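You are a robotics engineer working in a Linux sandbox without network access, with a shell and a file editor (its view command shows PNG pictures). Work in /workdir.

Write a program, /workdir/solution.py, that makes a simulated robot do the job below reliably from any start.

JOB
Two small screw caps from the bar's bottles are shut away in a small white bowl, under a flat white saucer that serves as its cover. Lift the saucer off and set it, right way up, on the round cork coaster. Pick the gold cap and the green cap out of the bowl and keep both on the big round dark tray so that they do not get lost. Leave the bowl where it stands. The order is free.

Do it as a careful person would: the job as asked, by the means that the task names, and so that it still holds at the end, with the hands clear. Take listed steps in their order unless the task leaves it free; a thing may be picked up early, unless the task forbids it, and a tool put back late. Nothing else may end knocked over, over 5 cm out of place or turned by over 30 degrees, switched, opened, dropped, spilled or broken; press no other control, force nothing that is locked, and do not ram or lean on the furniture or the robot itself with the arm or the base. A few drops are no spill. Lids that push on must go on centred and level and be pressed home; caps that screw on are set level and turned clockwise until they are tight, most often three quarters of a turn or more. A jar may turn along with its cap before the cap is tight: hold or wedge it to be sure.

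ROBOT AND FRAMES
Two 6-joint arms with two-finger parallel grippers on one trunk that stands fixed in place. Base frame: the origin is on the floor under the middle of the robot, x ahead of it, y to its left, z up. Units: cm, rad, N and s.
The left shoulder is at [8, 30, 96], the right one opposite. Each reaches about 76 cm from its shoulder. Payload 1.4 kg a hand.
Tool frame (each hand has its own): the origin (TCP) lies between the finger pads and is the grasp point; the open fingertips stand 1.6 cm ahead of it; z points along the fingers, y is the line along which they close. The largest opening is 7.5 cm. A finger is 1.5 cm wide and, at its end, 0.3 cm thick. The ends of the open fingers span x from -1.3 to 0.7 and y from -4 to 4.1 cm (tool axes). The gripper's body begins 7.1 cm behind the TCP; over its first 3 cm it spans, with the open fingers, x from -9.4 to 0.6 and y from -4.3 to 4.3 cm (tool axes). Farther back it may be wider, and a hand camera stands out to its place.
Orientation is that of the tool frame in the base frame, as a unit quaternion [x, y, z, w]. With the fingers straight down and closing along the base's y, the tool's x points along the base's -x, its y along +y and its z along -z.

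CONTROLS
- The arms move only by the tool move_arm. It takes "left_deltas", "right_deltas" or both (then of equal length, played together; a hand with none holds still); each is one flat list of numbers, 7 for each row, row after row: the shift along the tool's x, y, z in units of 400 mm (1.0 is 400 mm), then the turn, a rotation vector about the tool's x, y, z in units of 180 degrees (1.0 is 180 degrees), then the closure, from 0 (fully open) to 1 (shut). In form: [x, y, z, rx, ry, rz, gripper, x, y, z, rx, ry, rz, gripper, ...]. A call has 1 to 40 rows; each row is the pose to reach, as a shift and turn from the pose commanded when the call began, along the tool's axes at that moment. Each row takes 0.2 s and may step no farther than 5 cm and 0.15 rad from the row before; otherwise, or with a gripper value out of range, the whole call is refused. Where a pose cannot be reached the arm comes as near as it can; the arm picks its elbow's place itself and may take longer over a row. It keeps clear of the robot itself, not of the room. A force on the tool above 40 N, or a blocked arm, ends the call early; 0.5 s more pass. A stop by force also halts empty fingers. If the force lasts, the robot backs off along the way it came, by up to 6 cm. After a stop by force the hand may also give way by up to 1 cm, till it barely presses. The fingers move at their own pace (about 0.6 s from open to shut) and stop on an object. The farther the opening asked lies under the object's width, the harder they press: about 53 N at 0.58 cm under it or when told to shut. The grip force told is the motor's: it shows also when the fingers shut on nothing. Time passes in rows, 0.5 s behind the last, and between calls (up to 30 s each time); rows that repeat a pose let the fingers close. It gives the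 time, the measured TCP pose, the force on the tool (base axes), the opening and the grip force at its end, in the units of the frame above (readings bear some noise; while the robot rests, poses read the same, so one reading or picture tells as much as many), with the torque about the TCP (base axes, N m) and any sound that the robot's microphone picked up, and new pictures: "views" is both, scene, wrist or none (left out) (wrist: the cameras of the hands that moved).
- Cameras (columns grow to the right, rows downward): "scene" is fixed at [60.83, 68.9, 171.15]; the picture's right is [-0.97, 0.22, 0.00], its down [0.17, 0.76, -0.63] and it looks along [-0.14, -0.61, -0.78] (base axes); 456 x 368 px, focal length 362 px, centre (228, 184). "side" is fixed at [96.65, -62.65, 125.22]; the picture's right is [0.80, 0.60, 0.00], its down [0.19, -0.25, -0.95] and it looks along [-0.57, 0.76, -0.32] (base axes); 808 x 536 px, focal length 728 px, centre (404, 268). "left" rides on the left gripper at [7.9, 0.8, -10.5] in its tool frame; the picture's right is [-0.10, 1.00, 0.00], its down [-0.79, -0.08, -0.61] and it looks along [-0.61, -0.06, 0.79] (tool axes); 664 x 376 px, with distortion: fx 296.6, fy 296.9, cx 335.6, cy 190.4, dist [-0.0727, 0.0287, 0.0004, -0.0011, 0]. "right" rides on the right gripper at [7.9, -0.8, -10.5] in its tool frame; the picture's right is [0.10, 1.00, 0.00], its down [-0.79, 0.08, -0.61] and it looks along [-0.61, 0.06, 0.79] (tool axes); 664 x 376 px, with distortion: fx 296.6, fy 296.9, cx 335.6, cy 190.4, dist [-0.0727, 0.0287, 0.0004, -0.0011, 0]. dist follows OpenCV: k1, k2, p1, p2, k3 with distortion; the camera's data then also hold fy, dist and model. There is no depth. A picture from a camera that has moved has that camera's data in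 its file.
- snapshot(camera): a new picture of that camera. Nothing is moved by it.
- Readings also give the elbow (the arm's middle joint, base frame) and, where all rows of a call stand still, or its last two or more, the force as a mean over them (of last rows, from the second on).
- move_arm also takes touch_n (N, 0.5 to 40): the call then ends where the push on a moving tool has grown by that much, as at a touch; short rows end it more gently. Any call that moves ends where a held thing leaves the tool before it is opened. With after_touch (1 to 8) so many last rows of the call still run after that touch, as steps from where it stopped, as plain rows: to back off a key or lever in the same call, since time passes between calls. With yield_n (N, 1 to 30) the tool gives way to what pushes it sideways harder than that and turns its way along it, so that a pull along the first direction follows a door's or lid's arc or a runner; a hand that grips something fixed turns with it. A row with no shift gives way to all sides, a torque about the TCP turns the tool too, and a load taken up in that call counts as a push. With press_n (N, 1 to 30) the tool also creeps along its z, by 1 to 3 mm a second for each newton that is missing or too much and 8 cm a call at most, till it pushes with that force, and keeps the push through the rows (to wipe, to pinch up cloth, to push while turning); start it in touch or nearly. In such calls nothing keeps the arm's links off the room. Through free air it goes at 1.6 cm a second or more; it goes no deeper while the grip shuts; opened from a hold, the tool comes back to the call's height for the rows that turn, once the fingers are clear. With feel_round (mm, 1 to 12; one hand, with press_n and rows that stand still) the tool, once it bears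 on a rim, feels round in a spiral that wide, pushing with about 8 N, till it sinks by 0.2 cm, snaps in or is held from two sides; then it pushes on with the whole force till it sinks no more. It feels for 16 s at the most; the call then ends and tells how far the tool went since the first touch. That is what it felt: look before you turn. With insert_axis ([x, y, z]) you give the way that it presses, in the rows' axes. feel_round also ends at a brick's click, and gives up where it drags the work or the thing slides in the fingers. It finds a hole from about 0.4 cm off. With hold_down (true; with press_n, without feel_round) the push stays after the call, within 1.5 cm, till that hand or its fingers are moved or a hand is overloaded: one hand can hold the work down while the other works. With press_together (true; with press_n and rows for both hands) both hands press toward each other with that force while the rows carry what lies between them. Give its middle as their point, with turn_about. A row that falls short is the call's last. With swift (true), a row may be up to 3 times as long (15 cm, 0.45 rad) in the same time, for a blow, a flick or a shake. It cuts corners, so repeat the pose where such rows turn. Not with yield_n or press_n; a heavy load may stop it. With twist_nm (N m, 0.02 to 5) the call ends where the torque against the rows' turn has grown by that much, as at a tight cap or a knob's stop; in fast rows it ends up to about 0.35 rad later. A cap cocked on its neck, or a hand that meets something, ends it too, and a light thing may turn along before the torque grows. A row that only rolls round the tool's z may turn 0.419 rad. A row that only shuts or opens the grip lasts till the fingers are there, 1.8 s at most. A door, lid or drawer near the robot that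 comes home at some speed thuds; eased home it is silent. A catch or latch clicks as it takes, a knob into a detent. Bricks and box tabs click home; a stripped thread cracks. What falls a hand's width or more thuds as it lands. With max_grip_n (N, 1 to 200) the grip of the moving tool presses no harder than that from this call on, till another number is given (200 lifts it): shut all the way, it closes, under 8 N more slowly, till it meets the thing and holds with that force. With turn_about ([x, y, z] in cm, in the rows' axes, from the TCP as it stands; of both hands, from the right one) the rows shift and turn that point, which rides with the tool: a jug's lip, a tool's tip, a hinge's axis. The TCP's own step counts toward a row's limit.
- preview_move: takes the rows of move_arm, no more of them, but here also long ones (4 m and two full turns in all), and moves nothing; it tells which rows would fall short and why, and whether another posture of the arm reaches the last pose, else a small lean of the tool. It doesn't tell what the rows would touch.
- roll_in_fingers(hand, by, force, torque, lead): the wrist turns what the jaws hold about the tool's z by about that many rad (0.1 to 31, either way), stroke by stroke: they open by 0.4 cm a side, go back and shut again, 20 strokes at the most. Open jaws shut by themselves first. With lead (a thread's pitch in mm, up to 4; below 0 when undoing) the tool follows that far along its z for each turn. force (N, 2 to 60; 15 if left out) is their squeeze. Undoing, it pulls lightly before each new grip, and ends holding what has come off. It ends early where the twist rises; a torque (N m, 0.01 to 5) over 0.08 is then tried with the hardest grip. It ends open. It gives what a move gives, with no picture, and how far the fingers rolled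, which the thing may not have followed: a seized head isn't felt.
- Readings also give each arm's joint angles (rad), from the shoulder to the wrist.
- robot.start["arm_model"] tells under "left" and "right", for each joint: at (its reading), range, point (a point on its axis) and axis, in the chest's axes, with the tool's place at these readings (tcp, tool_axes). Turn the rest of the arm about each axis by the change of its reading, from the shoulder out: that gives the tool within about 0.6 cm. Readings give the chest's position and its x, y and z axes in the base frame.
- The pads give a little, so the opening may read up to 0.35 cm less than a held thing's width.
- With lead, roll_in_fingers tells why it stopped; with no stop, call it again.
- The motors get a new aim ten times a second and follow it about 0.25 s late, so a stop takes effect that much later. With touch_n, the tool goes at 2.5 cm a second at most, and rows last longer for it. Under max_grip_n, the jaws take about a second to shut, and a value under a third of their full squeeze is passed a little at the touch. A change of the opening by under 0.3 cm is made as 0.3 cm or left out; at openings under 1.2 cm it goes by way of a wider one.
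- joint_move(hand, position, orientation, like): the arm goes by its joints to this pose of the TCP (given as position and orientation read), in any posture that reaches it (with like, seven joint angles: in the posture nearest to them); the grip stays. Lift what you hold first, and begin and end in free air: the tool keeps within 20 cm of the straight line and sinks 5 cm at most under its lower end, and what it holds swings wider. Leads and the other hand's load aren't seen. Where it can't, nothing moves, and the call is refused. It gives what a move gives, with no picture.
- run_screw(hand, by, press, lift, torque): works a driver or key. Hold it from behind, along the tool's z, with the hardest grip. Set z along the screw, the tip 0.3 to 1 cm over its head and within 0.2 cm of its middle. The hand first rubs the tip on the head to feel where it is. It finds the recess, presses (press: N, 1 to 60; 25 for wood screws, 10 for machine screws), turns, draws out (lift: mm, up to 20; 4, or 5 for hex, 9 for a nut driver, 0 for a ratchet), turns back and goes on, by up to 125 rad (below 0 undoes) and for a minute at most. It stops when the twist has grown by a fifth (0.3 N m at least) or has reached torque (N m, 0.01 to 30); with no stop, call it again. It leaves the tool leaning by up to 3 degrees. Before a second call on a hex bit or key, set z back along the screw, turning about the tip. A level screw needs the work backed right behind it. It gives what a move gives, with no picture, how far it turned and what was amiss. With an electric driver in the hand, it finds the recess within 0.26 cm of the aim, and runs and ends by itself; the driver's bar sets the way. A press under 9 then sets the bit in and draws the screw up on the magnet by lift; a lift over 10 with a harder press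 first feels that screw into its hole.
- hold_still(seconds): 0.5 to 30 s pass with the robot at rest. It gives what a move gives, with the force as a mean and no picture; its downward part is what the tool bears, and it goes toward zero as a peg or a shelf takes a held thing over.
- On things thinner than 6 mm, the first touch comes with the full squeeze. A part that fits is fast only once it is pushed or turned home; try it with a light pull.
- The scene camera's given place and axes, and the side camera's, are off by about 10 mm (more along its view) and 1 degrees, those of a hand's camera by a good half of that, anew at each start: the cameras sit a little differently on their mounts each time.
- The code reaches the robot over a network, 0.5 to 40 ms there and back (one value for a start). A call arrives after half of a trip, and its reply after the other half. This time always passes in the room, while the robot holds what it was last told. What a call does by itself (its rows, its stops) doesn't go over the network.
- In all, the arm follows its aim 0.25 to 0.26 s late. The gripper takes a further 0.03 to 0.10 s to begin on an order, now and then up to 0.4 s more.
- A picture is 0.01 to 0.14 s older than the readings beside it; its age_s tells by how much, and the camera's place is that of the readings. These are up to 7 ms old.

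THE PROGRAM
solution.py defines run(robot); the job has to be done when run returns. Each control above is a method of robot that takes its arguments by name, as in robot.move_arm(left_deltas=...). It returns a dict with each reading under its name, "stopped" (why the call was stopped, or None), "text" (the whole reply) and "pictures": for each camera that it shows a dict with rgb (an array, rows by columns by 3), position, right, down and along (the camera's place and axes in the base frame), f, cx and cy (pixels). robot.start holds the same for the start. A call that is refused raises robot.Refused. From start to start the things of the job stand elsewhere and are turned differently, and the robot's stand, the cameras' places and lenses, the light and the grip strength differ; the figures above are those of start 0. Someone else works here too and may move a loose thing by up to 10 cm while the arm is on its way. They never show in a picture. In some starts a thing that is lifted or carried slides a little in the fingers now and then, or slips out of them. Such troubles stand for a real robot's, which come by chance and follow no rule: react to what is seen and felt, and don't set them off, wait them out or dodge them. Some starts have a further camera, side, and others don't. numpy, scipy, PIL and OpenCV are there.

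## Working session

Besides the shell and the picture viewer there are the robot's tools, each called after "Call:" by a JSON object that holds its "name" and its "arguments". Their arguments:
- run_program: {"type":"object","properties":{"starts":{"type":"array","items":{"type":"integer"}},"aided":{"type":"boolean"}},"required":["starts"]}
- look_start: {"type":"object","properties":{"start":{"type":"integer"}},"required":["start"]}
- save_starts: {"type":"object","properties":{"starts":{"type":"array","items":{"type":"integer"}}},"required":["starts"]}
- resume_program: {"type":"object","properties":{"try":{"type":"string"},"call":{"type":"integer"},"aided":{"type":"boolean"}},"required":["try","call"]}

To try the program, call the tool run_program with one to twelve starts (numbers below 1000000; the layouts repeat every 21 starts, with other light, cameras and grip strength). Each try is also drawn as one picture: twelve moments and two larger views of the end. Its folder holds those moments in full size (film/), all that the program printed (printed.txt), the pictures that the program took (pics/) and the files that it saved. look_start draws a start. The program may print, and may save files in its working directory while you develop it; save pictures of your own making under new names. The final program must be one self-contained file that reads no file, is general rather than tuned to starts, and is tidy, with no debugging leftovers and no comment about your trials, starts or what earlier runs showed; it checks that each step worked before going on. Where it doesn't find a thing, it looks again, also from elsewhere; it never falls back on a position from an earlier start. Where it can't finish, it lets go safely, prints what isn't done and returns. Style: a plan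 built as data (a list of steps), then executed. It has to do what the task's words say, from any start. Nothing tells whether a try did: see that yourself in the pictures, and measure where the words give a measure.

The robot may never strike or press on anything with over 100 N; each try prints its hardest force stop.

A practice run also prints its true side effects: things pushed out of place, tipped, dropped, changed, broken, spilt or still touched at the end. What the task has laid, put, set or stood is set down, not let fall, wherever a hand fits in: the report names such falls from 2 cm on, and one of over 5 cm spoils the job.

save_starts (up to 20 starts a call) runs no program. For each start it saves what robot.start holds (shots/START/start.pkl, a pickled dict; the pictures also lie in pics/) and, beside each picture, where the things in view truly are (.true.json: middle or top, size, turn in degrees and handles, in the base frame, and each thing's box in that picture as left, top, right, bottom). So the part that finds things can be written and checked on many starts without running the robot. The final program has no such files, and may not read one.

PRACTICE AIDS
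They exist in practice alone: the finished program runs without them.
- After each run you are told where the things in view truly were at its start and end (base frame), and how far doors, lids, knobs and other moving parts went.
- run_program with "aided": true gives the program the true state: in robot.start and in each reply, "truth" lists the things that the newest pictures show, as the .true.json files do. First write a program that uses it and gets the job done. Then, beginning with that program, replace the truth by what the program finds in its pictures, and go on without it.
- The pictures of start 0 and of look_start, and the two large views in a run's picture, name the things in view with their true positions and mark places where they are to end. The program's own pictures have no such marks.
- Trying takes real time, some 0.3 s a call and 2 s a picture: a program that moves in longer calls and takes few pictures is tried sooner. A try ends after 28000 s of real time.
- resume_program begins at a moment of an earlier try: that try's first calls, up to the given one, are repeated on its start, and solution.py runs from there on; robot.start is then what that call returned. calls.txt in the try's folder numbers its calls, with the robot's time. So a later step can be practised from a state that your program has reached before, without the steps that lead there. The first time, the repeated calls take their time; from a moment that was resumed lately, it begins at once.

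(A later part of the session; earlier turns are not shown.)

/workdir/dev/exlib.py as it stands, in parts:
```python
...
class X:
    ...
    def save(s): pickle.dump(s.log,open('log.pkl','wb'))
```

Call:
{"name": "run_program", "arguments": {"starts": [119,120,121,122,123,124,125,2100,2101,2102,2104,2106]}}

```text
start 119: the program ran to its end; ended at 190 s after 90 calls; force stops 0; side effects: none; picture: runs/016_start119/film.png
truly, at the start (base frame, cm): lemon slice dish middle [58.0, -6.0, 93.8], turned 90.0 degrees; spare coaster middle [46.9, -27.6, 90.3], turned -66.0 degrees; round tray middle [50.0, 30.8, 91.2], turned -1.0 degrees; berry bowl middle [58.0, -6.0, 91.4], turned 90.0 degrees; bar spoon middle [71.6, -39.5, 91.4], turned 91.0 degrees; spirit measure middle [74.5, -22.5, 95.4], turned 90.0 degrees
truly, at the end (base frame, cm): lemon slice dish middle [47.1, -27.6, 91.5], turned 72.0 degrees; spare coaster middle [47.4, -27.7, 90.3], turned -66.0 degrees; lid middle [49.3, 32.5, 91.4], turned 121.0 degrees; round tray middle [50.0, 30.8, 91.2], turned -1.0 degrees; lid middle [56.0, 31.1, 91.4], turned 120.0 degrees; lemon half middle [54.0, -71.5, 94.0], turned -170.0 degrees; lemon half middle [48.0, -80.0, 94.0], turned 140.0 degrees; wooden board middle [51.5, -80.0, 91.1], turned 93.0 degrees; bar spoon middle [71.6, -39.5, 91.4], turned 91.0 degrees

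start 120: the program ran to its end; ended at 151 s after 85 calls; force stops 0; side effects: none; picture: runs/016_start120/film.png
truly, at the start (base frame, cm): lemon slice dish middle [58.0, -6.0, 93.8], turned 90.0 degrees; spare coaster middle [54.2, -30.5, 90.3], turned 8.0 degrees; round tray middle [50.3, 16.0, 91.2], turned -178.0 degrees; berry bowl middle [58.0, -6.0, 91.4], turned 90.0 degrees; right glass cupboard door middle [44.7, 44.6, 51.0], turned to 0.0 degrees (shut 0.0, open 108.0); bar spoon middle [71.6, -39.5, 91.4], turned 91.0 degrees
truly, at the end (base frame, cm): lemon slice dish middle [54.3, -30.4, 91.5], turned 63.0 degrees; spare coaster middle [54.5, -30.6, 90.3], turned 8.0 degrees; lid middle [45.3, 7.4, 91.4], turned 139.0 degrees; round tray middle [50.3, 16.1, 91.2], turned -178.0 degrees; lid middle [47.0, 13.1, 91.4], turned 123.0 degrees; lemon half middle [54.0, -71.5, 94.0], turned -170.0 degrees; lemon half middle [48.0, -80.0, 94.0], turned 140.0 degrees; wooden board middle [51.5, -80.0, 91.1], turned 93.0 degrees
truly, parts that move: right glass cupboard door turns from 0 (shut) to 108 (open) degrees: 0 at the start, 0 to 0 on the way, 0 at the end; top bar drawer unit drawer slides from 0 (shut) to 475 (open) mm: 0 at the start, 0 to 0 on the way, 0 at the end

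start 121: the program ran to its end; ended at 143 s after 78 calls; force stops 0; side effects: none; picture: runs/016_start121/film.png
truly, at the start (base frame, cm): lemon slice dish middle [53.0, -11.0, 93.8], turned 90.0 degrees; spare coaster middle [56.9, -34.0, 90.3], turned -92.0 degrees; round tray middle [45.1, 18.4, 91.2], turned 89.0 degrees; berry bowl middle [53.0, -11.0, 91.4], turned 90.0 degrees; spirit measure middle [69.5, -27.5, 95.4], turned 90.0 degrees; bar spoon middle [66.6, -44.5, 91.4], turned 91.0 degrees; cut rocks glass middle [70.0, -5.0, 95.8], turned 80.0 degrees
truly, at the end (base frame, cm): lemon slice dish middle [57.2, -34.0, 91.5], turned 64.0 degrees; spare coaster middle [57.2, -34.1, 90.3], turned -92.0 degrees; lid middle [40.7, 11.4, 91.4], turned 137.0 degrees; round tray middle [45.1, 18.4, 91.2], turned 89.0 degrees; lid middle [48.1, 9.6, 91.4], turned 132.0 degrees; lemon half middle [49.0, -76.5, 94.0], turned -170.0 degrees; bar spoon middle [66.6, -44.5, 91.4], turned 91.0 degrees; lemon half middle [43.0, -85.0, 94.0], turned 140.0 degrees; wooden board middle [46.5, -85.0, 91.1], turned 93.0 degrees; top bar drawer unit drawer middle [59.5, -64.5, 77.7], slid to 0.0 (shut 0.0, open 47.5); berry bowl middle [53.0, -11.0, 91.4], turned 90.0 degrees; spirit measure middle [69.5, -27.5, 95.4], turned 90.0 degrees; kitchen scale middle [48.0, 85.0, 90.9], turned -90.0 degrees; shot glass middle [65.5, -71.5, 93.0], turned 90.0 degrees
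truly, parts that move: top bar drawer unit drawer slides from 0 (shut) to 475 (open) mm: 0 at the start, 0 to 0 on the way, 0 at the end; second bar drawer unit drawer slides from 0 (shut) to 475 (open) mm: 0 at the start, 0 to 0 on the way, 0 at the end; kitchen scale tare button slides from 0 (shut) to 2 (open) mm: -0 at the start, -0 to -0 on the way, -0 at the end

start 122: the program ran to its end; ended at 174 s after 85 calls; force stops 0; side effects: none; picture: runs/016_start122/film.png
truly, at the start (base frame, cm): lemon slice dish middle [58.0, -6.0, 93.8], turned 90.0 degrees; spare coaster middle [56.1, -28.2, 90.3], turned -33.0 degrees; round tray middle [50.9, 22.8, 91.2], turned -95.0 degrees; berry bowl middle [58.0, -6.0, 91.4], turned 90.0 degrees; right glass cupboard door middle [44.7, 44.6, 51.0], turned to 0.0 degrees (shut 0.0, open 108.0); bar spoon middle [71.6, -39.5, 91.4], turned 91.0 degrees; spirit measure middle [74.5, -22.5, 95.4], turned 90.0 degrees
truly, at the end (base frame, cm): lemon slice dish middle [56.2, -28.3, 91.5], turned 67.0 degrees; spare coaster middle [56.6, -28.3, 90.3], turned -33.0 degrees; lid middle [50.2, 22.4, 91.4], turned 92.0 degrees; round tray middle [50.9, 22.8, 91.2], turned -95.0 degrees; lid middle [46.5, 14.8, 91.4], turned 138.0 degrees; lemon half middle [54.0, -71.5, 94.0], turned -170.0 degrees; lemon half middle [48.0, -80.0, 94.0], turned 140.0 degrees; wooden board middle [51.5, -80.0, 91.1], turned 93.0 degrees; bar spoon middle [71.6, -39.5, 91.4], turned 91.0 degrees
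truly, parts that move: right glass cupboard door turns from 0 (shut) to 108 (open) degrees: 0 at the start, 0 to 0 on the way, 0 at the end; top bar drawer unit drawer slides from 0 (shut) to 475 (open) mm: 0 at the start, 0 to 0 on the way, 0 at the end

start 123: the program ran to its end; ended at 145 s after 77 calls; force stops 0; side effects: none; picture: runs/016_start123/film.png
truly, at the start (base frame, cm): lemon slice dish middle [48.0, -6.0, 93.8], turned 90.0 degrees; spare coaster middle [42.2, -24.9, 90.3], turned -44.0 degrees; round tray middle [41.9, 17.6, 91.2], turned 104.0 degrees; berry bowl middle [48.0, -6.0, 91.4], turned 90.0 degrees; bar spoon middle [61.6, -39.5, 91.4], turned 91.0 degrees; spirit measure middle [64.5, -22.5, 95.4], turned 90.0 degrees; steel shaker middle [69.5, -32.5, 99.8], turned 90.0 degrees; lemon half middle [44.0, -71.5, 94.0], turned -170.0 degrees
truly, at the end (base frame, cm): lemon slice dish middle [42.8, -25.0, 91.5], turned 70.0 degrees; spare coaster middle [42.9, -25.2, 90.3], turned -45.0 degrees; lid middle [37.5, 13.7, 91.4], turned 137.0 degrees; round tray middle [41.9, 17.6, 91.2], turned 104.0 degrees; lid middle [42.9, 8.5, 91.4], turned 132.0 degrees; lemon half middle [44.0, -71.5, 94.0], turned -170.0 degrees; bar spoon middle [61.6, -39.5, 91.4], turned 91.0 degrees; lemon half middle [38.0, -80.0, 94.0], turned 140.0 degrees; wooden board middle [41.5, -80.0, 91.1], turned 93.0 degrees; shot glass middle [60.5, -66.5, 93.0], turned 90.0 degrees; top bar drawer unit drawer middle [54.5, -59.5, 77.7], slid to 0.0 (shut 0.0, open 47.5); steel shaker middle [69.5, -32.5, 99.8], turned 90.0 degrees; juice beaker middle [59.0, -76.0, 94.3], turned 90.0 degrees; spirit measure middle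 [64.5, -22.5, 95.4], turned 90.0 degrees
truly, parts that move: top bar drawer unit drawer slides from 0 (shut) to 475 (open) mm: 0 at the start, 0 to 0 on the way, 0 at the end; kitchen scale tare button slides from 0 (shut) to 2 (open) mm: -0 at the start, -0 to -0 on the way, -0 at the end

start 124: the program ran to its end; ended at 167 s after 88 calls; force stops 0; side effects: none; picture: runs/016_start124/film.png
truly, at the start (base frame, cm): lemon slice dish middle [58.0, -6.0, 93.8], turned 90.0 degrees; spare coaster middle [59.8, -35.7, 90.3], turned -26.0 degrees; round tray middle [51.0, 19.0, 91.2], turned 7.0 degrees; berry bowl middle [58.0, -6.0, 91.4], turned 90.0 degrees; right glass cupboard door middle [44.7, 44.6, 51.0], turned to 0.0 degrees (shut 0.0, open 108.0); bar spoon middle [71.6, -39.5, 91.4], turned 91.0 degrees; spirit measure middle [74.5, -22.5, 95.4], turned 90.0 degrees
truly, at the end (base frame, cm): lemon slice dish middle [60.1, -35.6, 91.5], turned 59.0 degrees; spare coaster middle [60.2, -35.9, 90.3], turned -26.0 degrees; lid middle [52.1, 21.0, 91.4], turned 87.0 degrees; round tray middle [51.0, 19.0, 91.2], turned 7.0 degrees; lid middle [47.4, 13.9, 91.4], turned 129.0 degrees; lemon half middle [54.0, -71.5, 94.0], turned -170.0 degrees; lemon half middle [48.0, -80.0, 94.0], turned 140.0 degrees; wooden board middle [51.5, -80.0, 91.1], turned 93.0 degrees; bar spoon middle [71.6, -39.5, 91.4], turned 91.0 degrees
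truly, parts that move: right glass cupboard door turns from 0 (shut) to 108 (open) degrees: 0 at the start, 0 to 0 on the way, 0 at the end; top bar drawer unit drawer slides from 0 (shut) to 475 (open) mm: 0 at the start, 0 to 0 on the way, 0 at the end

start 125: the program ran to its end; ended at 159 s after 93 calls; force stops 0; side effects: none; picture: runs/016_start125/film.png
truly, at the start (base frame, cm): lemon slice dish middle [53.0, -11.0, 93.8], turned 90.0 degrees; spare coaster middle [44.0, -36.9, 90.3], turned 21.0 degrees; round tray middle [44.8, 15.4, 91.2], turned -1.0 degrees; berry bowl middle [53.0, -11.0, 91.4], turned 90.0 degrees; right glass cupboard door middle [39.7, 39.6, 51.0], turned to 0.0 degrees (shut 0.0, open 108.0); spirit measure middle [69.5, -27.5, 95.4], turned 90.0 degrees; bar spoon middle [66.6, -44.5, 91.4], turned 91.0 degrees; cut rocks glass middle [70.0, -5.0, 95.8], turned 80.0 degrees
truly, at the end (base frame, cm): lemon slice dish middle [44.6, -37.2, 91.5], turned 60.0 degrees; lid middle [39.5, 10.1, 91.4], turned 131.0 degrees; round tray middle [44.8, 15.4, 91.2], turned -1.0 degrees; lid middle [44.4, 5.1, 91.4], turned 125.0 degrees; lemon half middle [49.0, -76.5, 94.0], turned -170.0 degrees; bar spoon middle [66.6, -44.5, 91.4], turned 91.0 degrees; lemon half middle [43.0, -85.0, 94.0], turned 140.0 degrees; wooden board middle [46.5, -85.0, 91.1], turned 93.0 degrees; top bar drawer unit drawer middle [59.5, -64.5, 77.7], slid to 0.0 (shut 0.0, open 47.5); kitchen scale middle [48.0, 85.0, 90.9], turned -90.0 degrees; shot glass middle [65.5, -71.5, 93.0], turned 90.0 degrees
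truly, parts that move: right glass cupboard door turns from 0 (shut) to 108 (open) degrees: 0 at the start, 0 to 0 on the way, 0 at the end; top bar drawer unit drawer slides from 0 (shut) to 475 (open) mm: 0 at the start, 0 to 0 on the way, 0 at the end; kitchen scale tare button slides from 0 (shut) to 2 (open) mm: -0 at the start, -0 to -0 on the way, -0 at the end

start 2100: the program ran to its end; ended at 168 s after 86 calls; force stops 0; side effects: none; picture: runs/016_start2100/film.png
truly, at the start (base frame, cm): lemon slice dish middle [63.0, 4.0, 93.8], turned 90.0 degrees; spare coaster middle [53.5, -24.4, 90.3], turned 94.0 degrees; round tray middle [54.7, 33.2, 91.2], turned -180.0 degrees; bar spoon middle [76.6, -29.5, 91.4], turned 91.0 degrees; top bar drawer unit drawer middle [69.5, -49.5, 77.7], slid to 0.0 (shut 0.0, open 47.5); berry bowl middle [63.0, 4.0, 91.4], turned 90.0 degrees; wooden board middle [56.5, -70.0, 91.1], turned 93.0 degrees; second bar drawer unit drawer middle [69.5, -49.5, 63.4], slid to 0.0 (shut 0.0, open 47.5); spirit measure middle [79.5, -12.5, 95.4], turned 90.0 degrees
truly, at the end (base frame, cm): lemon slice dish middle [54.0, -24.5, 91.5], turned 69.0 degrees; spare coaster middle [54.0, -24.5, 90.3], turned 95.0 degrees; lid middle [54.8, 33.6, 91.4], turned 104.0 degrees; round tray middle [54.7, 33.2, 91.2], turned 180.0 degrees; lid middle [59.7, 35.3, 91.4], turned 95.0 degrees; lemon half middle [59.0, -61.5, 94.0], turned -170.0 degrees; lemon half middle [53.0, -70.0, 94.0], turned 140.0 degrees; wooden board middle [56.5, -70.0, 91.1], turned 93.0 degrees; lemon half middle [60.0, -78.5, 94.0], turned 90.0 degrees
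truly, parts that move: top bar drawer unit drawer slides from 0 (shut) to 475 (open) mm: 0 at the start, 0 to 0 on the way, 0 at the end; second bar drawer unit drawer slides from 0 (shut) to 475 (open) mm: 0 at the start, 0 to 0 on the way, 0 at the end

start 2101: the program ran to its end; ended at 164 s after 83 calls; force stops 0; side effects: none; picture: runs/016_start2101/film.png
truly, at the start (base frame, cm): lemon slice dish middle [53.0, -1.0, 93.8], turned 90.0 degrees; spare coaster middle [48.1, -21.6, 90.3], turned -72.0 degrees; round tray middle [45.4, 33.2, 91.2], turned -5.0 degrees; bar spoon middle [66.6, -34.5, 91.4], turned 91.0 degrees; berry bowl middle [53.0, -1.0, 91.4], turned 90.0 degrees; spirit measure middle [69.5, -17.5, 95.4], turned 90.0 degrees; lemon half middle [49.0, -66.5, 94.0], turned -170.0 degrees; steel shaker middle [74.5, -27.5, 99.8], turned 90.0 degrees
truly, at the end (base frame, cm): lemon slice dish middle [48.7, -21.9, 91.5], turned 71.0 degrees; spare coaster middle [48.6, -21.6, 90.3], turned -71.0 degrees; lid middle [46.3, 32.3, 91.4], turned 89.0 degrees; round tray middle [45.4, 33.2, 91.2], turned -5.0 degrees; lid middle [40.5, 35.2, 91.4], turned 98.0 degrees; lemon half middle [49.0, -66.5, 94.0], turned -170.0 degrees; lemon half middle [43.0, -75.0, 94.0], turned 140.0 degrees; wooden board middle [46.5, -75.0, 91.1], turned 93.0 degrees; shot glass middle [65.5, -61.5, 93.0], turned 90.0 degrees; top bar drawer unit drawer middle [59.5, -54.5, 77.7], slid to 0.0 (shut 0.0, open 47.5); bar spoon middle [66.6, -34.5, 91.4], turned 91.0 degrees; juice beaker middle [64.0, -71.0, 94.3], turned 90.0 degrees
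truly, parts that move: top bar drawer unit drawer slides from 0 (shut) to 475 (open) mm: 0 at the start, 0 to 0 on the way, 0 at the end

start 2102: the program ran to its end; ended at 158 s after 78 calls; force stops 0; side effects: none; picture: runs/016_start2102/film.png
truly, at the start (base frame, cm): lemon slice dish middle [53.0, 4.0, 93.8], turned 90.0 degrees; spare coaster middle [53.1, -18.3, 90.3], turned -143.0 degrees; round tray middle [45.5, 36.4, 91.2], turned 95.0 degrees; berry bowl middle [53.0, 4.0, 91.4], turned 90.0 degrees; bar spoon middle [66.6, -29.5, 91.4], turned 91.0 degrees; top bar drawer unit drawer middle [59.5, -49.5, 77.7], slid to 0.0 (shut 0.0, open 47.5); spirit measure middle [69.5, -12.5, 95.4], turned 90.0 degrees; lemon half middle [49.0, -61.5, 94.0], turned -170.0 degrees
truly, at the end (base frame, cm): lemon slice dish middle [53.3, -18.5, 91.5], turned 73.0 degrees; spare coaster middle [53.4, -18.3, 90.3], turned -143.0 degrees; lid middle [44.8, 37.6, 91.4], turned 101.0 degrees; round tray middle [45.5, 36.4, 91.2], turned 95.0 degrees; lid middle [45.1, 30.1, 91.4], turned 93.0 degrees; lemon half middle [49.0, -61.5, 94.0], turned -170.0 degrees; lemon half middle [43.0, -70.0, 94.0], turned 140.0 degrees; wooden board middle [46.5, -70.0, 91.1], turned 93.0 degrees; shot glass middle [65.5, -56.5, 93.0], turned 90.0 degrees; juice beaker middle [64.0, -66.0, 94.3], turned 90.0 degrees; top bar drawer unit drawer middle [59.5, -49.5, 77.7], slid to 0.0 (shut 0.0, open 47.5); bar spoon middle [66.6, -29.5, 91.4], turned 91.0 degrees
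truly, parts that move: top bar drawer unit drawer slides from 0 (shut) to 475 (open) mm: 0 at the start, 0 to 0 on the way, 0 at the end; second bar drawer unit drawer slides from 0 (shut) to 475 (open) mm: 0 at the start, 0 to 0 on the way, 0 at the end

start 2104: the program ran to its end; ended at 165 s after 88 calls; force stops 0; side effects: none; picture: runs/016_start2104/film.png
truly, at the start (base frame, cm): lemon slice dish middle [58.0, -6.0, 93.8], turned 90.0 degrees; spare coaster middle [60.6, -23.9, 90.3], turned 139.0 degrees; round tray middle [50.4, 21.4, 91.2], turned 91.0 degrees; berry bowl middle [58.0, -6.0, 91.4], turned 90.0 degrees; right glass cupboard door middle [44.7, 44.6, 51.0], turned to 0.0 degrees (shut 0.0, open 108.0); bar spoon middle [71.6, -39.5, 91.4], turned 91.0 degrees; spirit measure middle [74.5, -22.5, 95.4], turned 90.0 degrees
truly, at the end (base frame, cm): lemon slice dish middle [61.2, -24.0, 91.5], turned 73.0 degrees; spare coaster middle [61.1, -24.1, 90.3], turned 140.0 degrees; lid middle [49.9, 22.0, 91.4], turned 95.0 degrees; round tray middle [50.4, 21.4, 91.2], turned 91.0 degrees; lid middle [45.0, 14.6, 91.4], turned 130.0 degrees; lemon half middle [54.0, -71.5, 94.0], turned -170.0 degrees; lemon half middle [48.0, -80.0, 94.0], turned 140.0 degrees; wooden board middle [51.5, -80.0, 91.1], turned 93.0 degrees; bar spoon middle [71.6, -39.5, 91.4], turned 91.0 degrees
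truly, parts that move: right glass cupboard door turns from 0 (shut) to 108 (open) degrees: 0 at the start, 0 to 0 on the way, 0 at the end; top bar drawer unit drawer slides from 0 (shut) to 475 (open) mm: 0 at the start, 0 to 0 on the way, 0 at the end

start 2106: the program ran to its end; ended at 170 s after 90 calls; force stops 0; side effects: none; picture: runs/016_start2106/film.png
truly, at the start (base frame, cm): lemon slice dish middle [63.0, -6.0, 93.8], turned 90.0 degrees; spare coaster middle [67.3, -30.7, 90.3], turned 76.0 degrees; round tray middle [55.5, 23.7, 91.2], turned -85.0 degrees; berry bowl middle [63.0, -6.0, 91.4], turned 90.0 degrees; bar spoon middle [76.6, -39.5, 91.4], turned 91.0 degrees; spirit measure middle [79.5, -22.5, 95.4], turned 90.0 degrees; top bar drawer unit drawer middle [69.5, -59.5, 77.7], slid to 0.0 (shut 0.0, open 47.5); right glass cupboard door middle [49.7, 44.6, 51.0], turned to 0.0 degrees (shut 0.0, open 108.0)
truly, at the end (base frame, cm): lemon slice dish middle [67.7, -30.5, 91.5], turned 66.0 degrees; spare coaster middle [67.8, -30.7, 90.3], turned 76.0 degrees; lid middle [55.8, 24.2, 91.4], turned 114.0 degrees; round tray middle [55.5, 23.7, 91.2], turned -85.0 degrees; lid middle [51.8, 16.0, 91.4], turned 142.0 degrees; lemon half middle [59.0, -71.5, 94.0], turned -170.0 degrees; lemon half middle [53.0, -80.0, 94.0], turned 140.0 degrees; wooden board middle [56.5, -80.0, 91.1], turned 93.0 degrees
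truly, parts that move: top bar drawer unit drawer slides from 0 (shut) to 475 (open) mm: 0 at the start, 0 to 0 on the way, 0 at the end; right glass cupboard door turns from 0 (shut) to 108 (open) degrees: 0 at the start, 0 to 0 on the way, 0 at the end; second bar drawer unit drawer slides from 0 (shut) to 475 (open) mm: 0 at the start, 0 to 0 on the way, 0 at the end
```

```bash
cd /workdir && for d in runs/016_start*; do echo "$d: $(cat $d/printed.txt | tr '\n' '|')"; done; ls runs/016_start125/film; python3 - <<'EOF'
import glob
from PIL import Image, ImageDraw
ds=sorted(glob.glob('runs/016_start*'))
W,H=400,320
out=Image.new('RGB',(W*4,H*3))
for i,d in enumerate(ds):
    fs=sorted(glob.glob(d+'/film/*.png'))
    im=Image.open(fs[11]).convert('RGB').resize((W,H))
    ImageDraw.Draw(im).text((4,4),d[14:]+' '+fs[11].split('/')[-1],fill=(255,255,0))
    out.paste(im,(W*(i%4),H*(i//4)))
out.save('dev/ends016.png')
EOF
```

```text
runs/016_start119: 
runs/016_start120: 
runs/016_start121: 
runs/016_start122: 
runs/016_start123: 
runs/016_start124: 
runs/016_start125: 
runs/016_start2100: 
runs/016_start2101: 
runs/016_start2102: 
runs/016_start2104: 
runs/016_start2106: 
00_0s.png
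01_12s.png
02_27s.png
03_40s.png
04_53s.png
05_65s.png
06_76s.png
07_88s.png
08_110s.png
09_124s.png
10_149s.png
11_159s.png
```

View /workdir/dev/ends016.png

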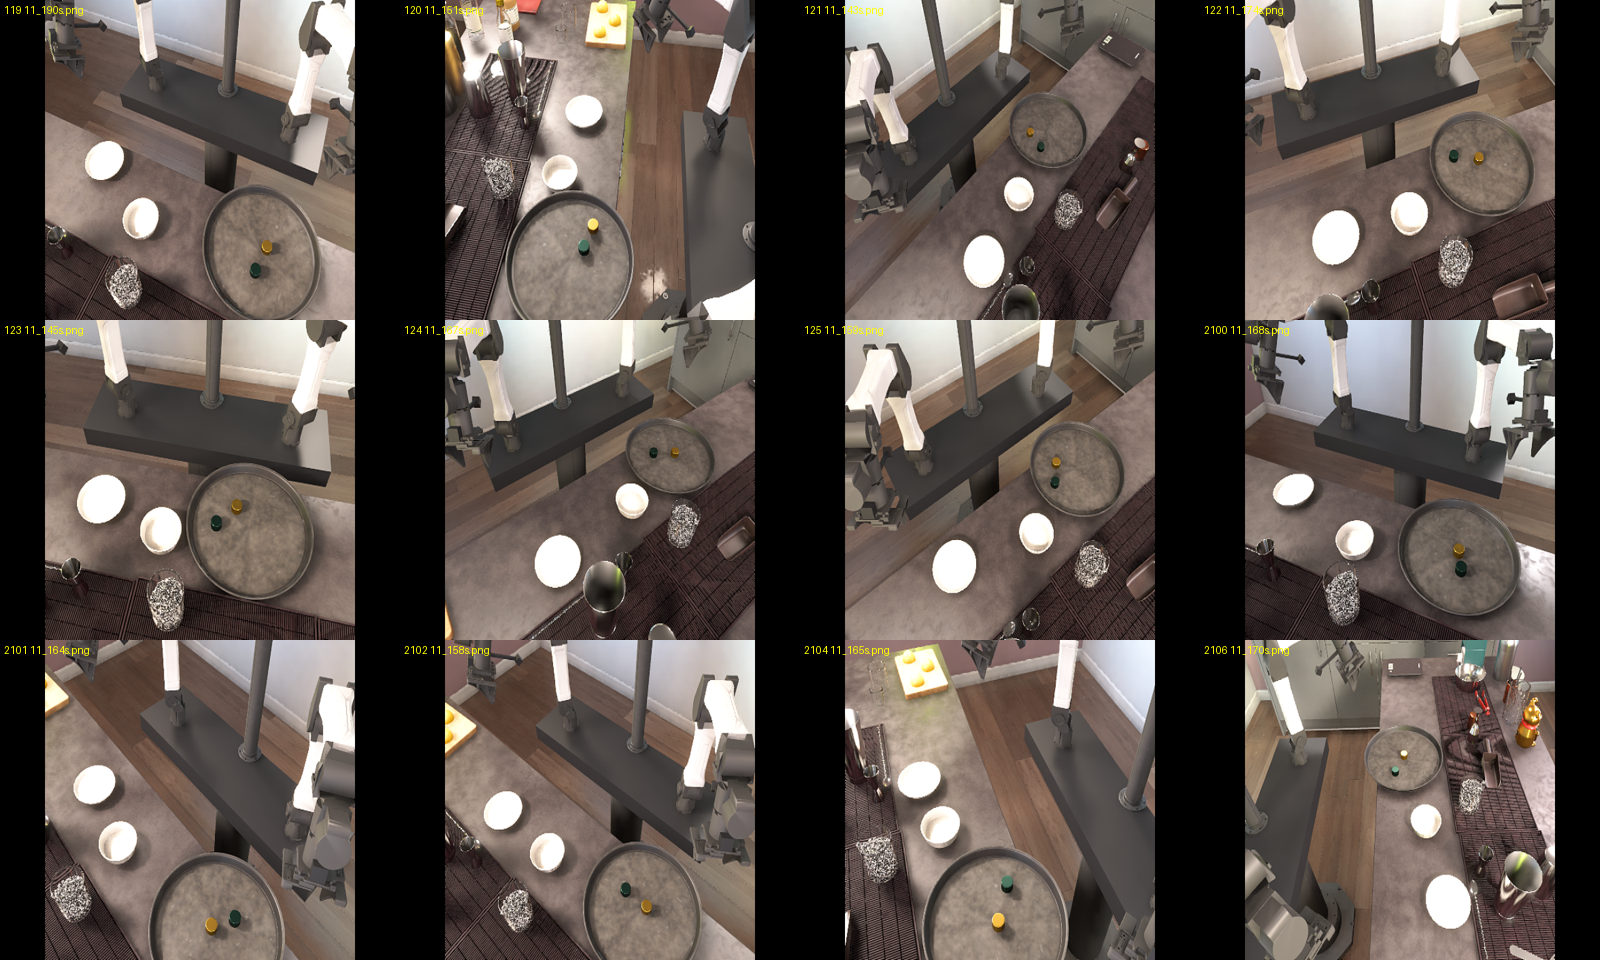

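Call:
{"name": "run_program", "arguments": {"starts": [210007,315008,420009,525010,630011,735012,840013,945014,21015,42016,63019,84020]}}

```text
start 210007: the program ran to its end; ended at 167 s after 85 calls; force stops 0; side effects: none; picture: runs/017_start210007/film.png
truly, at the start (base frame, cm): lemon slice dish middle [63.0, -6.0, 93.8], turned 90.0 degrees; spare coaster middle [49.4, -28.8, 90.3], turned 59.0 degrees; round tray middle [55.1, 25.9, 91.2], turned -178.0 degrees; berry bowl middle [63.0, -6.0, 91.4], turned 90.0 degrees; spirit measure middle [79.5, -22.5, 95.4], turned 90.0 degrees; top bar drawer unit drawer middle [69.5, -59.5, 77.7], slid to 0.0 (shut 0.0, open 47.5); right glass cupboard door middle [49.7, 44.6, 51.0], turned to 0.0 degrees (shut 0.0, open 108.0)
truly, at the end (base frame, cm): lemon slice dish middle [49.7, -28.8, 91.5], turned 69.0 degrees; lid middle [55.5, 25.2, 91.4], turned 119.0 degrees; round tray middle [55.1, 25.9, 91.2], turned -178.0 degrees; lid middle [48.0, 18.4, 91.4], turned 131.0 degrees; lemon half middle [59.0, -71.5, 94.0], turned -170.0 degrees; wooden board middle [56.5, -80.0, 91.1], turned 93.0 degrees
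truly, parts that move: top bar drawer unit drawer slides from 0 (shut) to 475 (open) mm: 0 at the start, 0 to 0 on the way, 0 at the end; right glass cupboard door turns from 0 (shut) to 108 (open) degrees: 0 at the start, 0 to 0 on the way, 0 at the end

start 315008: the program ran to its end; ended at 169 s after 84 calls; force stops 0; side effects: none; picture: runs/017_start315008/film.png
truly, at the start (base frame, cm): lemon slice dish middle [58.0, -11.0, 93.8], turned 90.0 degrees; spare coaster middle [50.5, -29.5, 90.3], turned 39.0 degrees; round tray middle [50.2, 20.5, 91.2], turned -91.0 degrees; berry bowl middle [58.0, -11.0, 91.4], turned 90.0 degrees; right glass cupboard door middle [44.7, 39.6, 51.0], turned to 0.0 degrees (shut 0.0, open 108.0); bar spoon middle [71.6, -44.5, 91.4], turned 91.0 degrees; spirit measure middle [74.5, -27.5, 95.4], turned 90.0 degrees
truly, at the end (base frame, cm): lemon slice dish middle [51.2, -30.0, 91.5], turned 71.0 degrees; spare coaster middle [51.0, -29.7, 90.3], turned 39.0 degrees; lid middle [50.6, 20.5, 91.4], turned 119.0 degrees; round tray middle [50.2, 20.5, 91.2], turned -91.0 degrees; lid middle [45.3, 12.3, 91.4], turned 132.0 degrees; lemon half middle [54.0, -76.5, 94.0], turned -170.0 degrees; bar spoon middle [71.6, -44.5, 91.4], turned 91.0 degrees
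truly, parts that move: right glass cupboard door turns from 0 (shut) to 108 (open) degrees: 0 at the start, 0 to 0 on the way, 0 at the end

start 420009: the program ran to its end; ended at 147 s after 80 calls; force stops 0; side effects: none; picture: runs/017_start420009/film.png
truly, at the start (base frame, cm): lemon slice dish middle [53.0, -11.0, 93.8], turned 90.0 degrees; spare coaster middle [46.4, -32.1, 90.3], turned 86.0 degrees; round tray middle [45.3, 15.2, 91.2], turned -91.0 degrees; berry bowl middle [53.0, -11.0, 91.4], turned 90.0 degrees; right glass cupboard door middle [39.7, 39.6, 51.0], turned to 0.0 degrees (shut 0.0, open 108.0); spirit measure middle [69.5, -27.5, 95.4], turned 90.0 degrees; bar spoon middle [66.6, -44.5, 91.4], turned 91.0 degrees; cut rocks glass middle [70.0, -5.0, 95.8], turned 80.0 degrees
truly, at the end (base frame, cm): lemon slice dish middle [46.8, -32.3, 91.5], turned 63.0 degrees; spare coaster middle [46.9, -32.2, 90.3], turned 86.0 degrees; lid middle [43.1, 9.7, 91.4], turned 135.0 degrees; round tray middle [45.3, 15.2, 91.2], turned -91.0 degrees; lid middle [37.9, 13.7, 91.4], turned 143.0 degrees; lemon half middle [49.0, -76.5, 94.0], turned -170.0 degrees; bar spoon middle [66.6, -44.5, 91.4], turned 91.0 degrees; lemon half middle [43.0, -85.0, 94.0], turned 140.0 degrees; berry bowl middle [53.0, -11.0, 91.4], turned 90.0 degrees; spirit measure middle [69.5, -27.5, 95.4], turned 90.0 degrees; top bar drawer unit drawer middle [59.5, -64.5, 77.7], slid to 0.0 (shut 0.0, open 47.5); wooden board middle [46.5, -85.0, 91.1], turned 93.0 degrees; steel shaker middle [74.5, -37.5, 99.8], turned 90.0 degrees; kitchen scale middle [48.0, 85.0, 90.9], turned -90.0 degrees; shot glass middle [65.5, -71.5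, 93.0], turned 90.0 degrees
truly, parts that move: right glass cupboard door turns from 0 (shut) to 108 (open) degrees: 0 at the start, 0 to 0 on the way, 0 at the end; top bar drawer unit drawer slides from 0 (shut) to 475 (open) mm: 0 at the start, 0 to 0 on the way, 0 at the end; kitchen scale tare button slides from 0 (shut) to 2 (open) mm: -0 at the start, -0 to -0 on the way, -0 at the end

start 525010: the program ran to its end; ended at 158 s after 85 calls; force stops 0; side effects: none; picture: runs/017_start525010/film.png
truly, at the start (base frame, cm): lemon slice dish middle [53.0, -6.0, 93.8], turned 90.0 degrees; spare coaster middle [53.5, -31.0, 90.3], turned -26.0 degrees; round tray middle [46.0, 20.0, 91.2], turned 90.0 degrees; berry bowl middle [53.0, -6.0, 91.4], turned 90.0 degrees; bar spoon middle [66.6, -39.5, 91.4], turned 91.0 degrees; spirit measure middle [69.5, -22.5, 95.4], turned 90.0 degrees
truly, at the end (base frame, cm): lemon slice dish middle [53.8, -30.7, 91.5], turned 64.0 degrees; spare coaster middle [54.0, -31.1, 90.3], turned -26.0 degrees; lid middle [47.3, 19.5, 91.4], turned 117.0 degrees; round tray middle [46.0, 20.0, 91.2], turned 90.0 degrees; lid middle [40.8, 14.4, 91.4], turned 138.0 degrees; lemon half middle [49.0, -71.5, 94.0], turned -170.0 degrees; lemon half middle [43.0, -80.0, 94.0], turned 140.0 degrees; wooden board middle [46.5, -80.0, 91.1], turned 93.0 degrees; bar spoon middle [66.6, -39.5, 91.4], turned 91.0 degrees; shot glass middle [65.5, -66.5, 93.0], turned 90.0 degrees; top bar drawer unit drawer middle [59.5, -59.5, 77.7], slid to 0.0 (shut 0.0, open 47.5)
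truly, parts that move: top bar drawer unit drawer slides from 0 (shut) to 475 (open) mm: 0 at the start, 0 to 0 on the way, 0 at the end

start 630011: the program ran to its end; ended at 165 s after 81 calls; force stops 0; side effects: none; picture: runs/017_start630011/film.png
truly, at the start (base frame, cm): lemon slice dish middle [63.0, -6.0, 93.8], turned 90.0 degrees; spare coaster middle [55.6, -28.2, 90.3], turned 161.0 degrees; round tray middle [56.4, 26.1, 91.2], turned 11.0 degrees; berry bowl middle [63.0, -6.0, 91.4], turned 90.0 degrees; bar spoon middle [76.6, -39.5, 91.4], turned 91.0 degrees; spirit measure middle [79.5, -22.5, 95.4], turned 90.0 degrees; top bar drawer unit drawer middle [69.5, -59.5, 77.7], slid to 0.0 (shut 0.0, open 47.5); right glass cupboard door middle [49.7, 44.6, 51.0], turned to 0.0 degrees (shut 0.0, open 108.0)
truly, at the end (base frame, cm): lemon slice dish middle [55.9, -28.3, 91.5], turned 69.0 degrees; spare coaster middle [56.0, -28.4, 90.3], turned 161.0 degrees; lid middle [56.3, 26.0, 91.4], turned 103.0 degrees; round tray middle [56.4, 26.1, 91.2], turned 11.0 degrees; lid middle [49.6, 18.3, 91.4], turned 135.0 degrees; lemon half middle [59.0, -71.5, 94.0], turned -170.0 degrees; lemon half middle [53.0, -80.0, 94.0], turned 140.0 degrees; wooden board middle [56.5, -80.0, 91.1], turned 93.0 degrees
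truly, parts that move: top bar drawer unit drawer slides from 0 (shut) to 475 (open) mm: 0 at the start, 0 to 0 on the way, 0 at the end; right glass cupboard door turns from 0 (shut) to 108 (open) degrees: 0 at the start, 0 to 0 on the way, 0 at the end

start 735012: the program ran to its end; ended at 162 s after 85 calls; force stops 0; side effects: none; picture: runs/017_start735012/film.png
truly, at the start (base frame, cm): lemon slice dish middle [58.0, -11.0, 93.8], turned 90.0 degrees; spare coaster middle [60.2, -29.1, 90.3], turned 154.0 degrees; round tray middle [51.3, 20.0, 91.2], turned 99.0 degrees; berry bowl middle [58.0, -11.0, 91.4], turned 90.0 degrees; right glass cupboard door middle [44.7, 39.6, 51.0], turned to 0.0 degrees (shut 0.0, open 108.0); bar spoon middle [71.6, -44.5, 91.4], turned 91.0 degrees; spirit measure middle [74.5, -27.5, 95.4], turned 90.0 degrees
truly, at the end (base frame, cm): lemon slice dish middle [60.4, -29.1, 91.5], turned 69.0 degrees; spare coaster middle [60.5, -29.2, 90.3], turned 154.0 degrees; lid middle [51.7, 20.5, 91.4], turned 117.0 degrees; round tray middle [51.3, 20.0, 91.2], turned 99.0 degrees; lid middle [47.7, 10.4, 91.4], turned 134.0 degrees; lemon half middle [54.0, -76.5, 94.0], turned -170.0 degrees; bar spoon middle [71.6, -44.5, 91.4], turned 91.0 degrees; lemon half middle [48.0, -85.0, 94.0], turned 140.0 degrees
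truly, parts that move: right glass cupboard door turns from 0 (shut) to 108 (open) degrees: 0 at the start, 0 to 0 on the way, 0 at the end; top bar drawer unit drawer slides from 0 (shut) to 475 (open) mm: 0 at the start, 0 to 0 on the way, 0 at the end

start 840013: the program ran to its end; ended at 162 s after 88 calls; force stops 0; side effects: none; picture: runs/017_start840013/film.png
truly, at the start (base frame, cm): lemon slice dish middle [58.0, -6.0, 93.8], turned 90.0 degrees; spare coaster middle [61.5, -21.2, 90.3], turned -78.0 degrees; round tray middle [49.8, 23.4, 91.2], turned -178.0 degrees; berry bowl middle [58.0, -6.0, 91.4], turned 90.0 degrees; bar spoon middle [71.6, -39.5, 91.4], turned 91.0 degrees; spirit measure middle [74.5, -22.5, 95.4], turned 90.0 degrees
truly, at the end (base frame, cm): lemon slice dish middle [61.7, -21.2, 91.5], turned 74.0 degrees; spare coaster middle [61.9, -21.4, 90.3], turned -78.0 degrees; lid middle [49.5, 23.5, 91.4], turned 108.0 degrees; round tray middle [49.8, 23.4, 91.2], turned -179.0 degrees; lid middle [42.9, 16.3, 91.4], turned 137.0 degrees; lemon half middle [54.0, -71.5, 94.0], turned -170.0 degrees; lemon half middle [48.0, -80.0, 94.0], turned 140.0 degrees; wooden board middle [51.5, -80.0, 91.1], turned 93.0 degrees; bar spoon middle [71.6, -39.5, 91.4], turned 91.0 degrees
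truly, parts that move: kitchen scale tare button slides from 0 (shut) to 2 (open) mm: -0 at the start, -0 to -0 on the way, -0 at the end; top bar drawer unit drawer slides from 0 (shut) to 475 (open) mm: 0 at the start, 0 to 0 on the way, 0 at the end

start 945014: the program ran to its end; ended at 178 s after 84 calls; force stops 0; side effects: none; picture: runs/017_start945014/film.png
truly, at the start (base frame, cm): lemon slice dish middle [58.0, -6.0, 93.8], turned 90.0 degrees; spare coaster middle [46.9, -27.6, 90.3], turned -66.0 degrees; round tray middle [50.0, 30.8, 91.2], turned -1.0 degrees; berry bowl middle [58.0, -6.0, 91.4], turned 90.0 degrees; bar spoon middle [71.6, -39.5, 91.4], turned 91.0 degrees; spirit measure middle [74.5, -22.5, 95.4], turned 90.0 degrees
truly, at the end (base frame, cm): lemon slice dish middle [47.2, -27.7, 91.5], turned 70.0 degrees; spare coaster middle [47.5, -27.7, 90.3], turned -66.0 degrees; lid middle [51.4, 30.9, 91.4], turned 98.0 degrees; round tray middle [50.0, 30.8, 91.2], turned -1.0 degrees; lid middle [57.1, 30.9, 91.4], turned 120.0 degrees; lemon half middle [54.0, -71.5, 94.0], turned -170.0 degrees; wooden board middle [51.5, -80.0, 91.1], turned 93.0 degrees; bar spoon middle [71.6, -39.5, 91.4], turned 91.0 degrees
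truly, parts that move: top bar drawer unit drawer slides from 0 (shut) to 475 (open) mm: 0 at the start, 0 to 0 on the way, 0 at the end

start 21015: the program ran to its end; ended at 146 s after 82 calls; force stops 0; side effects: none; picture: runs/017_start21015/film.png
truly, at the start (base frame, cm): lemon slice dish middle [58.0, -6.0, 93.8], turned 90.0 degrees; spare coaster middle [54.2, -30.5, 90.3], turned 8.0 degrees; round tray middle [50.3, 16.0, 91.2], turned -178.0 degrees; berry bowl middle [58.0, -6.0, 91.4], turned 90.0 degrees; right glass cupboard door middle [44.7, 44.6, 51.0], turned to 0.0 degrees (shut 0.0, open 108.0); bar spoon middle [71.6, -39.5, 91.4], turned 91.0 degrees
truly, at the end (base frame, cm): lemon slice dish middle [54.6, -30.2, 91.5], turned 67.0 degrees; spare coaster middle [54.6, -30.5, 90.3], turned 8.0 degrees; lid middle [48.8, 5.8, 91.4], turned 128.0 degrees; round tray middle [50.3, 16.0, 91.2], turned -178.0 degrees; lid middle [47.5, 11.7, 91.4], turned 120.0 degrees; lemon half middle [54.0, -71.5, 94.0], turned -170.0 degrees; lemon half middle [48.0, -80.0, 94.0], turned 140.0 degrees; wooden board middle [51.5, -80.0, 91.1], turned 93.0 degrees; bar spoon middle [71.6, -39.5, 91.4], turned 91.0 degrees
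truly, parts that move: right glass cupboard door turns from 0 (shut) to 108 (open) degrees: 0 at the start, 0 to 0 on the way, 0 at the end; top bar drawer unit drawer slides from 0 (shut) to 475 (open) mm: 0 at the start, 0 to 0 on the way, 0 at the end; second bar drawer unit drawer slides from 0 (shut) to 475 (open) mm: 0 at the start, 0 to 0 on the way, 0 at the end

start 42016: the program ran to its end; ended at 139 s after 72 calls; force stops 0; side effects: none; picture: runs/017_start42016/film.png
truly, at the start (base frame, cm): lemon slice dish middle [53.0, -11.0, 93.8], turned 90.0 degrees; spare coaster middle [56.9, -34.0, 90.3], turned -92.0 degrees; round tray middle [45.1, 18.4, 91.2], turned 89.0 degrees; berry bowl middle [53.0, -11.0, 91.4], turned 90.0 degrees; spirit measure middle [69.5, -27.5, 95.4], turned 90.0 degrees; bar spoon middle [66.6, -44.5, 91.4], turned 91.0 degrees; cut rocks glass middle [70.0, -5.0, 95.8], turned 80.0 degrees
truly, at the end (base frame, cm): lemon slice dish middle [57.1, -34.0, 91.5], turned 61.0 degrees; spare coaster middle [57.2, -34.1, 90.3], turned -92.0 degrees; lid middle [40.1, 11.1, 91.4], turned 132.0 degrees; round tray middle [45.1, 18.4, 91.2], turned 89.0 degrees; lid middle [47.9, 9.0, 91.4], turned 127.0 degrees; bar spoon middle [66.6, -44.5, 91.4], turned 91.0 degrees; lemon half middle [43.0, -85.0, 94.0], turned 140.0 degrees; wooden board middle [46.5, -85.0, 91.1], turned 93.0 degrees; top bar drawer unit drawer middle [59.5, -64.5, 77.7], slid to 0.0 (shut 0.0, open 47.5); berry bowl middle [53.0, -11.0, 91.4], turned 90.0 degrees; spirit measure middle [69.5, -27.5, 95.4], turned 90.0 degrees; kitchen scale middle [48.0, 85.0, 90.9], turned -90.0 degrees; shot glass middle [65.5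, -71.5, 93.0], turned 90.0 degrees
truly, parts that move: top bar drawer unit drawer slides from 0 (shut) to 475 (open) mm: 0 at the start, 0 to 0 on the way, 0 at the end; second bar drawer unit drawer slides from 0 (shut) to 475 (open) mm: 0 at the start, 0 to 0 on the way, 0 at the end; kitchen scale tare button slides from 0 (shut) to 2 (open) mm: -0 at the start, -0 to -0 on the way, -0 at the end

start 63019: the program ran to its end; ended at 150 s after 85 calls; force stops 0; side effects: none; picture: runs/017_start63019/film.png
truly, at the start (base frame, cm): lemon slice dish middle [58.0, -6.0, 93.8], turned 90.0 degrees; spare coaster middle [59.8, -35.7, 90.3], turned -26.0 degrees; round tray middle [51.0, 19.0, 91.2], turned 7.0 degrees; berry bowl middle [58.0, -6.0, 91.4], turned 90.0 degrees; right glass cupboard door middle [44.7, 44.6, 51.0], turned to 0.0 degrees (shut 0.0, open 108.0); bar spoon middle [71.6, -39.5, 91.4], turned 91.0 degrees; spirit measure middle [74.5, -22.5, 95.4], turned 90.0 degrees
truly, at the end (base frame, cm): lemon slice dish middle [60.3, -35.6, 91.5], turned 58.0 degrees; spare coaster middle [60.2, -35.9, 90.3], turned -27.0 degrees; lid middle [46.3, 9.6, 91.4], turned 134.0 degrees; round tray middle [51.0, 19.0, 91.2], turned 7.0 degrees; lid middle [47.7, 15.2, 91.4], turned 136.0 degrees; lemon half middle [54.0, -71.5, 94.0], turned -170.0 degrees; wooden board middle [51.5, -80.0, 91.1], turned 93.0 degrees; bar spoon middle [71.6, -39.5, 91.4], turned 91.0 degrees
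truly, parts that move: right glass cupboard door turns from 0 (shut) to 108 (open) degrees: 0 at the start, 0 to 0 on the way, 0 at the end; top bar drawer unit drawer slides from 0 (shut) to 475 (open) mm: 0 at the start, 0 to 0 on the way, 0 at the end; second bar drawer unit drawer slides from 0 (shut) to 475 (open) mm: 0 at the start, 0 to 0 on the way, 0 at the end

start 84020: the program ran to its end; ended at 147 s after 81 calls; force stops 0; side effects: none; picture: runs/017_start84020/film.png
truly, at the start (base frame, cm): lemon slice dish middle [53.0, -11.0, 93.8], turned 90.0 degrees; spare coaster middle [44.0, -36.9, 90.3], turned 21.0 degrees; round tray middle [44.8, 15.4, 91.2], turned -1.0 degrees; berry bowl middle [53.0, -11.0, 91.4], turned 90.0 degrees; right glass cupboard door middle [39.7, 39.6, 51.0], turned to 0.0 degrees (shut 0.0, open 108.0); spirit measure middle [69.5, -27.5, 95.4], turned 90.0 degrees; bar spoon middle [66.6, -44.5, 91.4], turned 91.0 degrees; cut rocks glass middle [70.0, -5.0, 95.8], turned 80.0 degrees
truly, at the end (base frame, cm): lemon slice dish middle [44.4, -36.7, 91.5], turned 60.0 degrees; spare coaster middle [44.6, -37.1, 90.3], turned 22.0 degrees; lid middle [39.7, 9.5, 91.4], turned 130.0 degrees; round tray middle [44.8, 15.4, 91.2], turned -1.0 degrees; lid middle [40.6, 16.0, 91.4], turned 131.0 degrees; lemon half middle [49.0, -76.5, 94.0], turned -170.0 degrees; bar spoon middle [66.6, -44.5, 91.4], turned 91.0 degrees; lemon half middle [43.0, -85.0, 94.0], turned 140.0 degrees; wooden board middle [46.5, -85.0, 91.1], turned 93.0 degrees; top bar drawer unit drawer middle [59.5, -64.5, 77.7], slid to 0.0 (shut 0.0, open 47.5); kitchen scale middle [48.0, 85.0, 90.9], turned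 -90.0 degrees; shot glass middle [65.5, -71.5, 93.0], turned 90.0 degrees
truly, parts that move: right glass cupboard door turns from 0 (shut) to 108 (open) degrees: 0 at the start, 0 to 0 on the way, 0 at the end; top bar drawer unit drawer slides from 0 (shut) to 475 (open) mm: 0 at the start, 0 to 0 on the way, 0 at the end; kitchen scale tare button slides from 0 (shut) to 2 (open) mm: -0 at the start, -0 to -0 on the way, -0 at the end
```

```bash
cd /workdir && for d in runs/017_start*; do echo "$d: $(cat $d/printed.txt | tr '\n' '|')"; done; md5sum solution.py runs/016_start119/solution.py runs/017_start84020/solution.py; grep -n -i "truth\|open(\|pickle\|FAULT\|_say" solution.py; python3 - <<'EOF'
import glob
from PIL import Image, ImageDraw
ds=sorted(glob.glob('runs/017_start*'))
W,H=400,320
out=Image.new('RGB',(W*4,H*3))
for i,d in enumerate(ds):
    fs=sorted(glob.glob(d+'/film/*.png'))
    im=Image.open(fs[11]).convert('RGB').resize((W,H))
    ImageDraw.Draw(im).text((4,4),d[14:],fill=(255,255,0))
    out.paste(im,(W*(i%4),H*(i//4)))
out.save('dev/ends017.png')
EOF
```

```text
runs/017_start210007: 
runs/017_start21015: 
runs/017_start315008: 
runs/017_start420009: 
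runs/017_start42016: 
runs/017_start525010: 
runs/017_start630011: 
runs/017_start63019: 
runs/017_start735012: 
runs/017_start840013: 
runs/017_start84020: 
runs/017_start945014: 
efb3457920dc46291f208719b36117cb  solution.py
efb3457920dc46291f208719b36117cb  runs/016_start119/solution.py
efb3457920dc46291f208719b36117cb  runs/017_start84020/solution.py
786:    return max(sightings, key=lambda sighting: sighting.quality, default=Sighting(WORK_AREA, UP, 0.0))
954:        safe = 5.5 + max([thing.centre[2] for thing in self.things.values()], default=COUNTER + 5)
```

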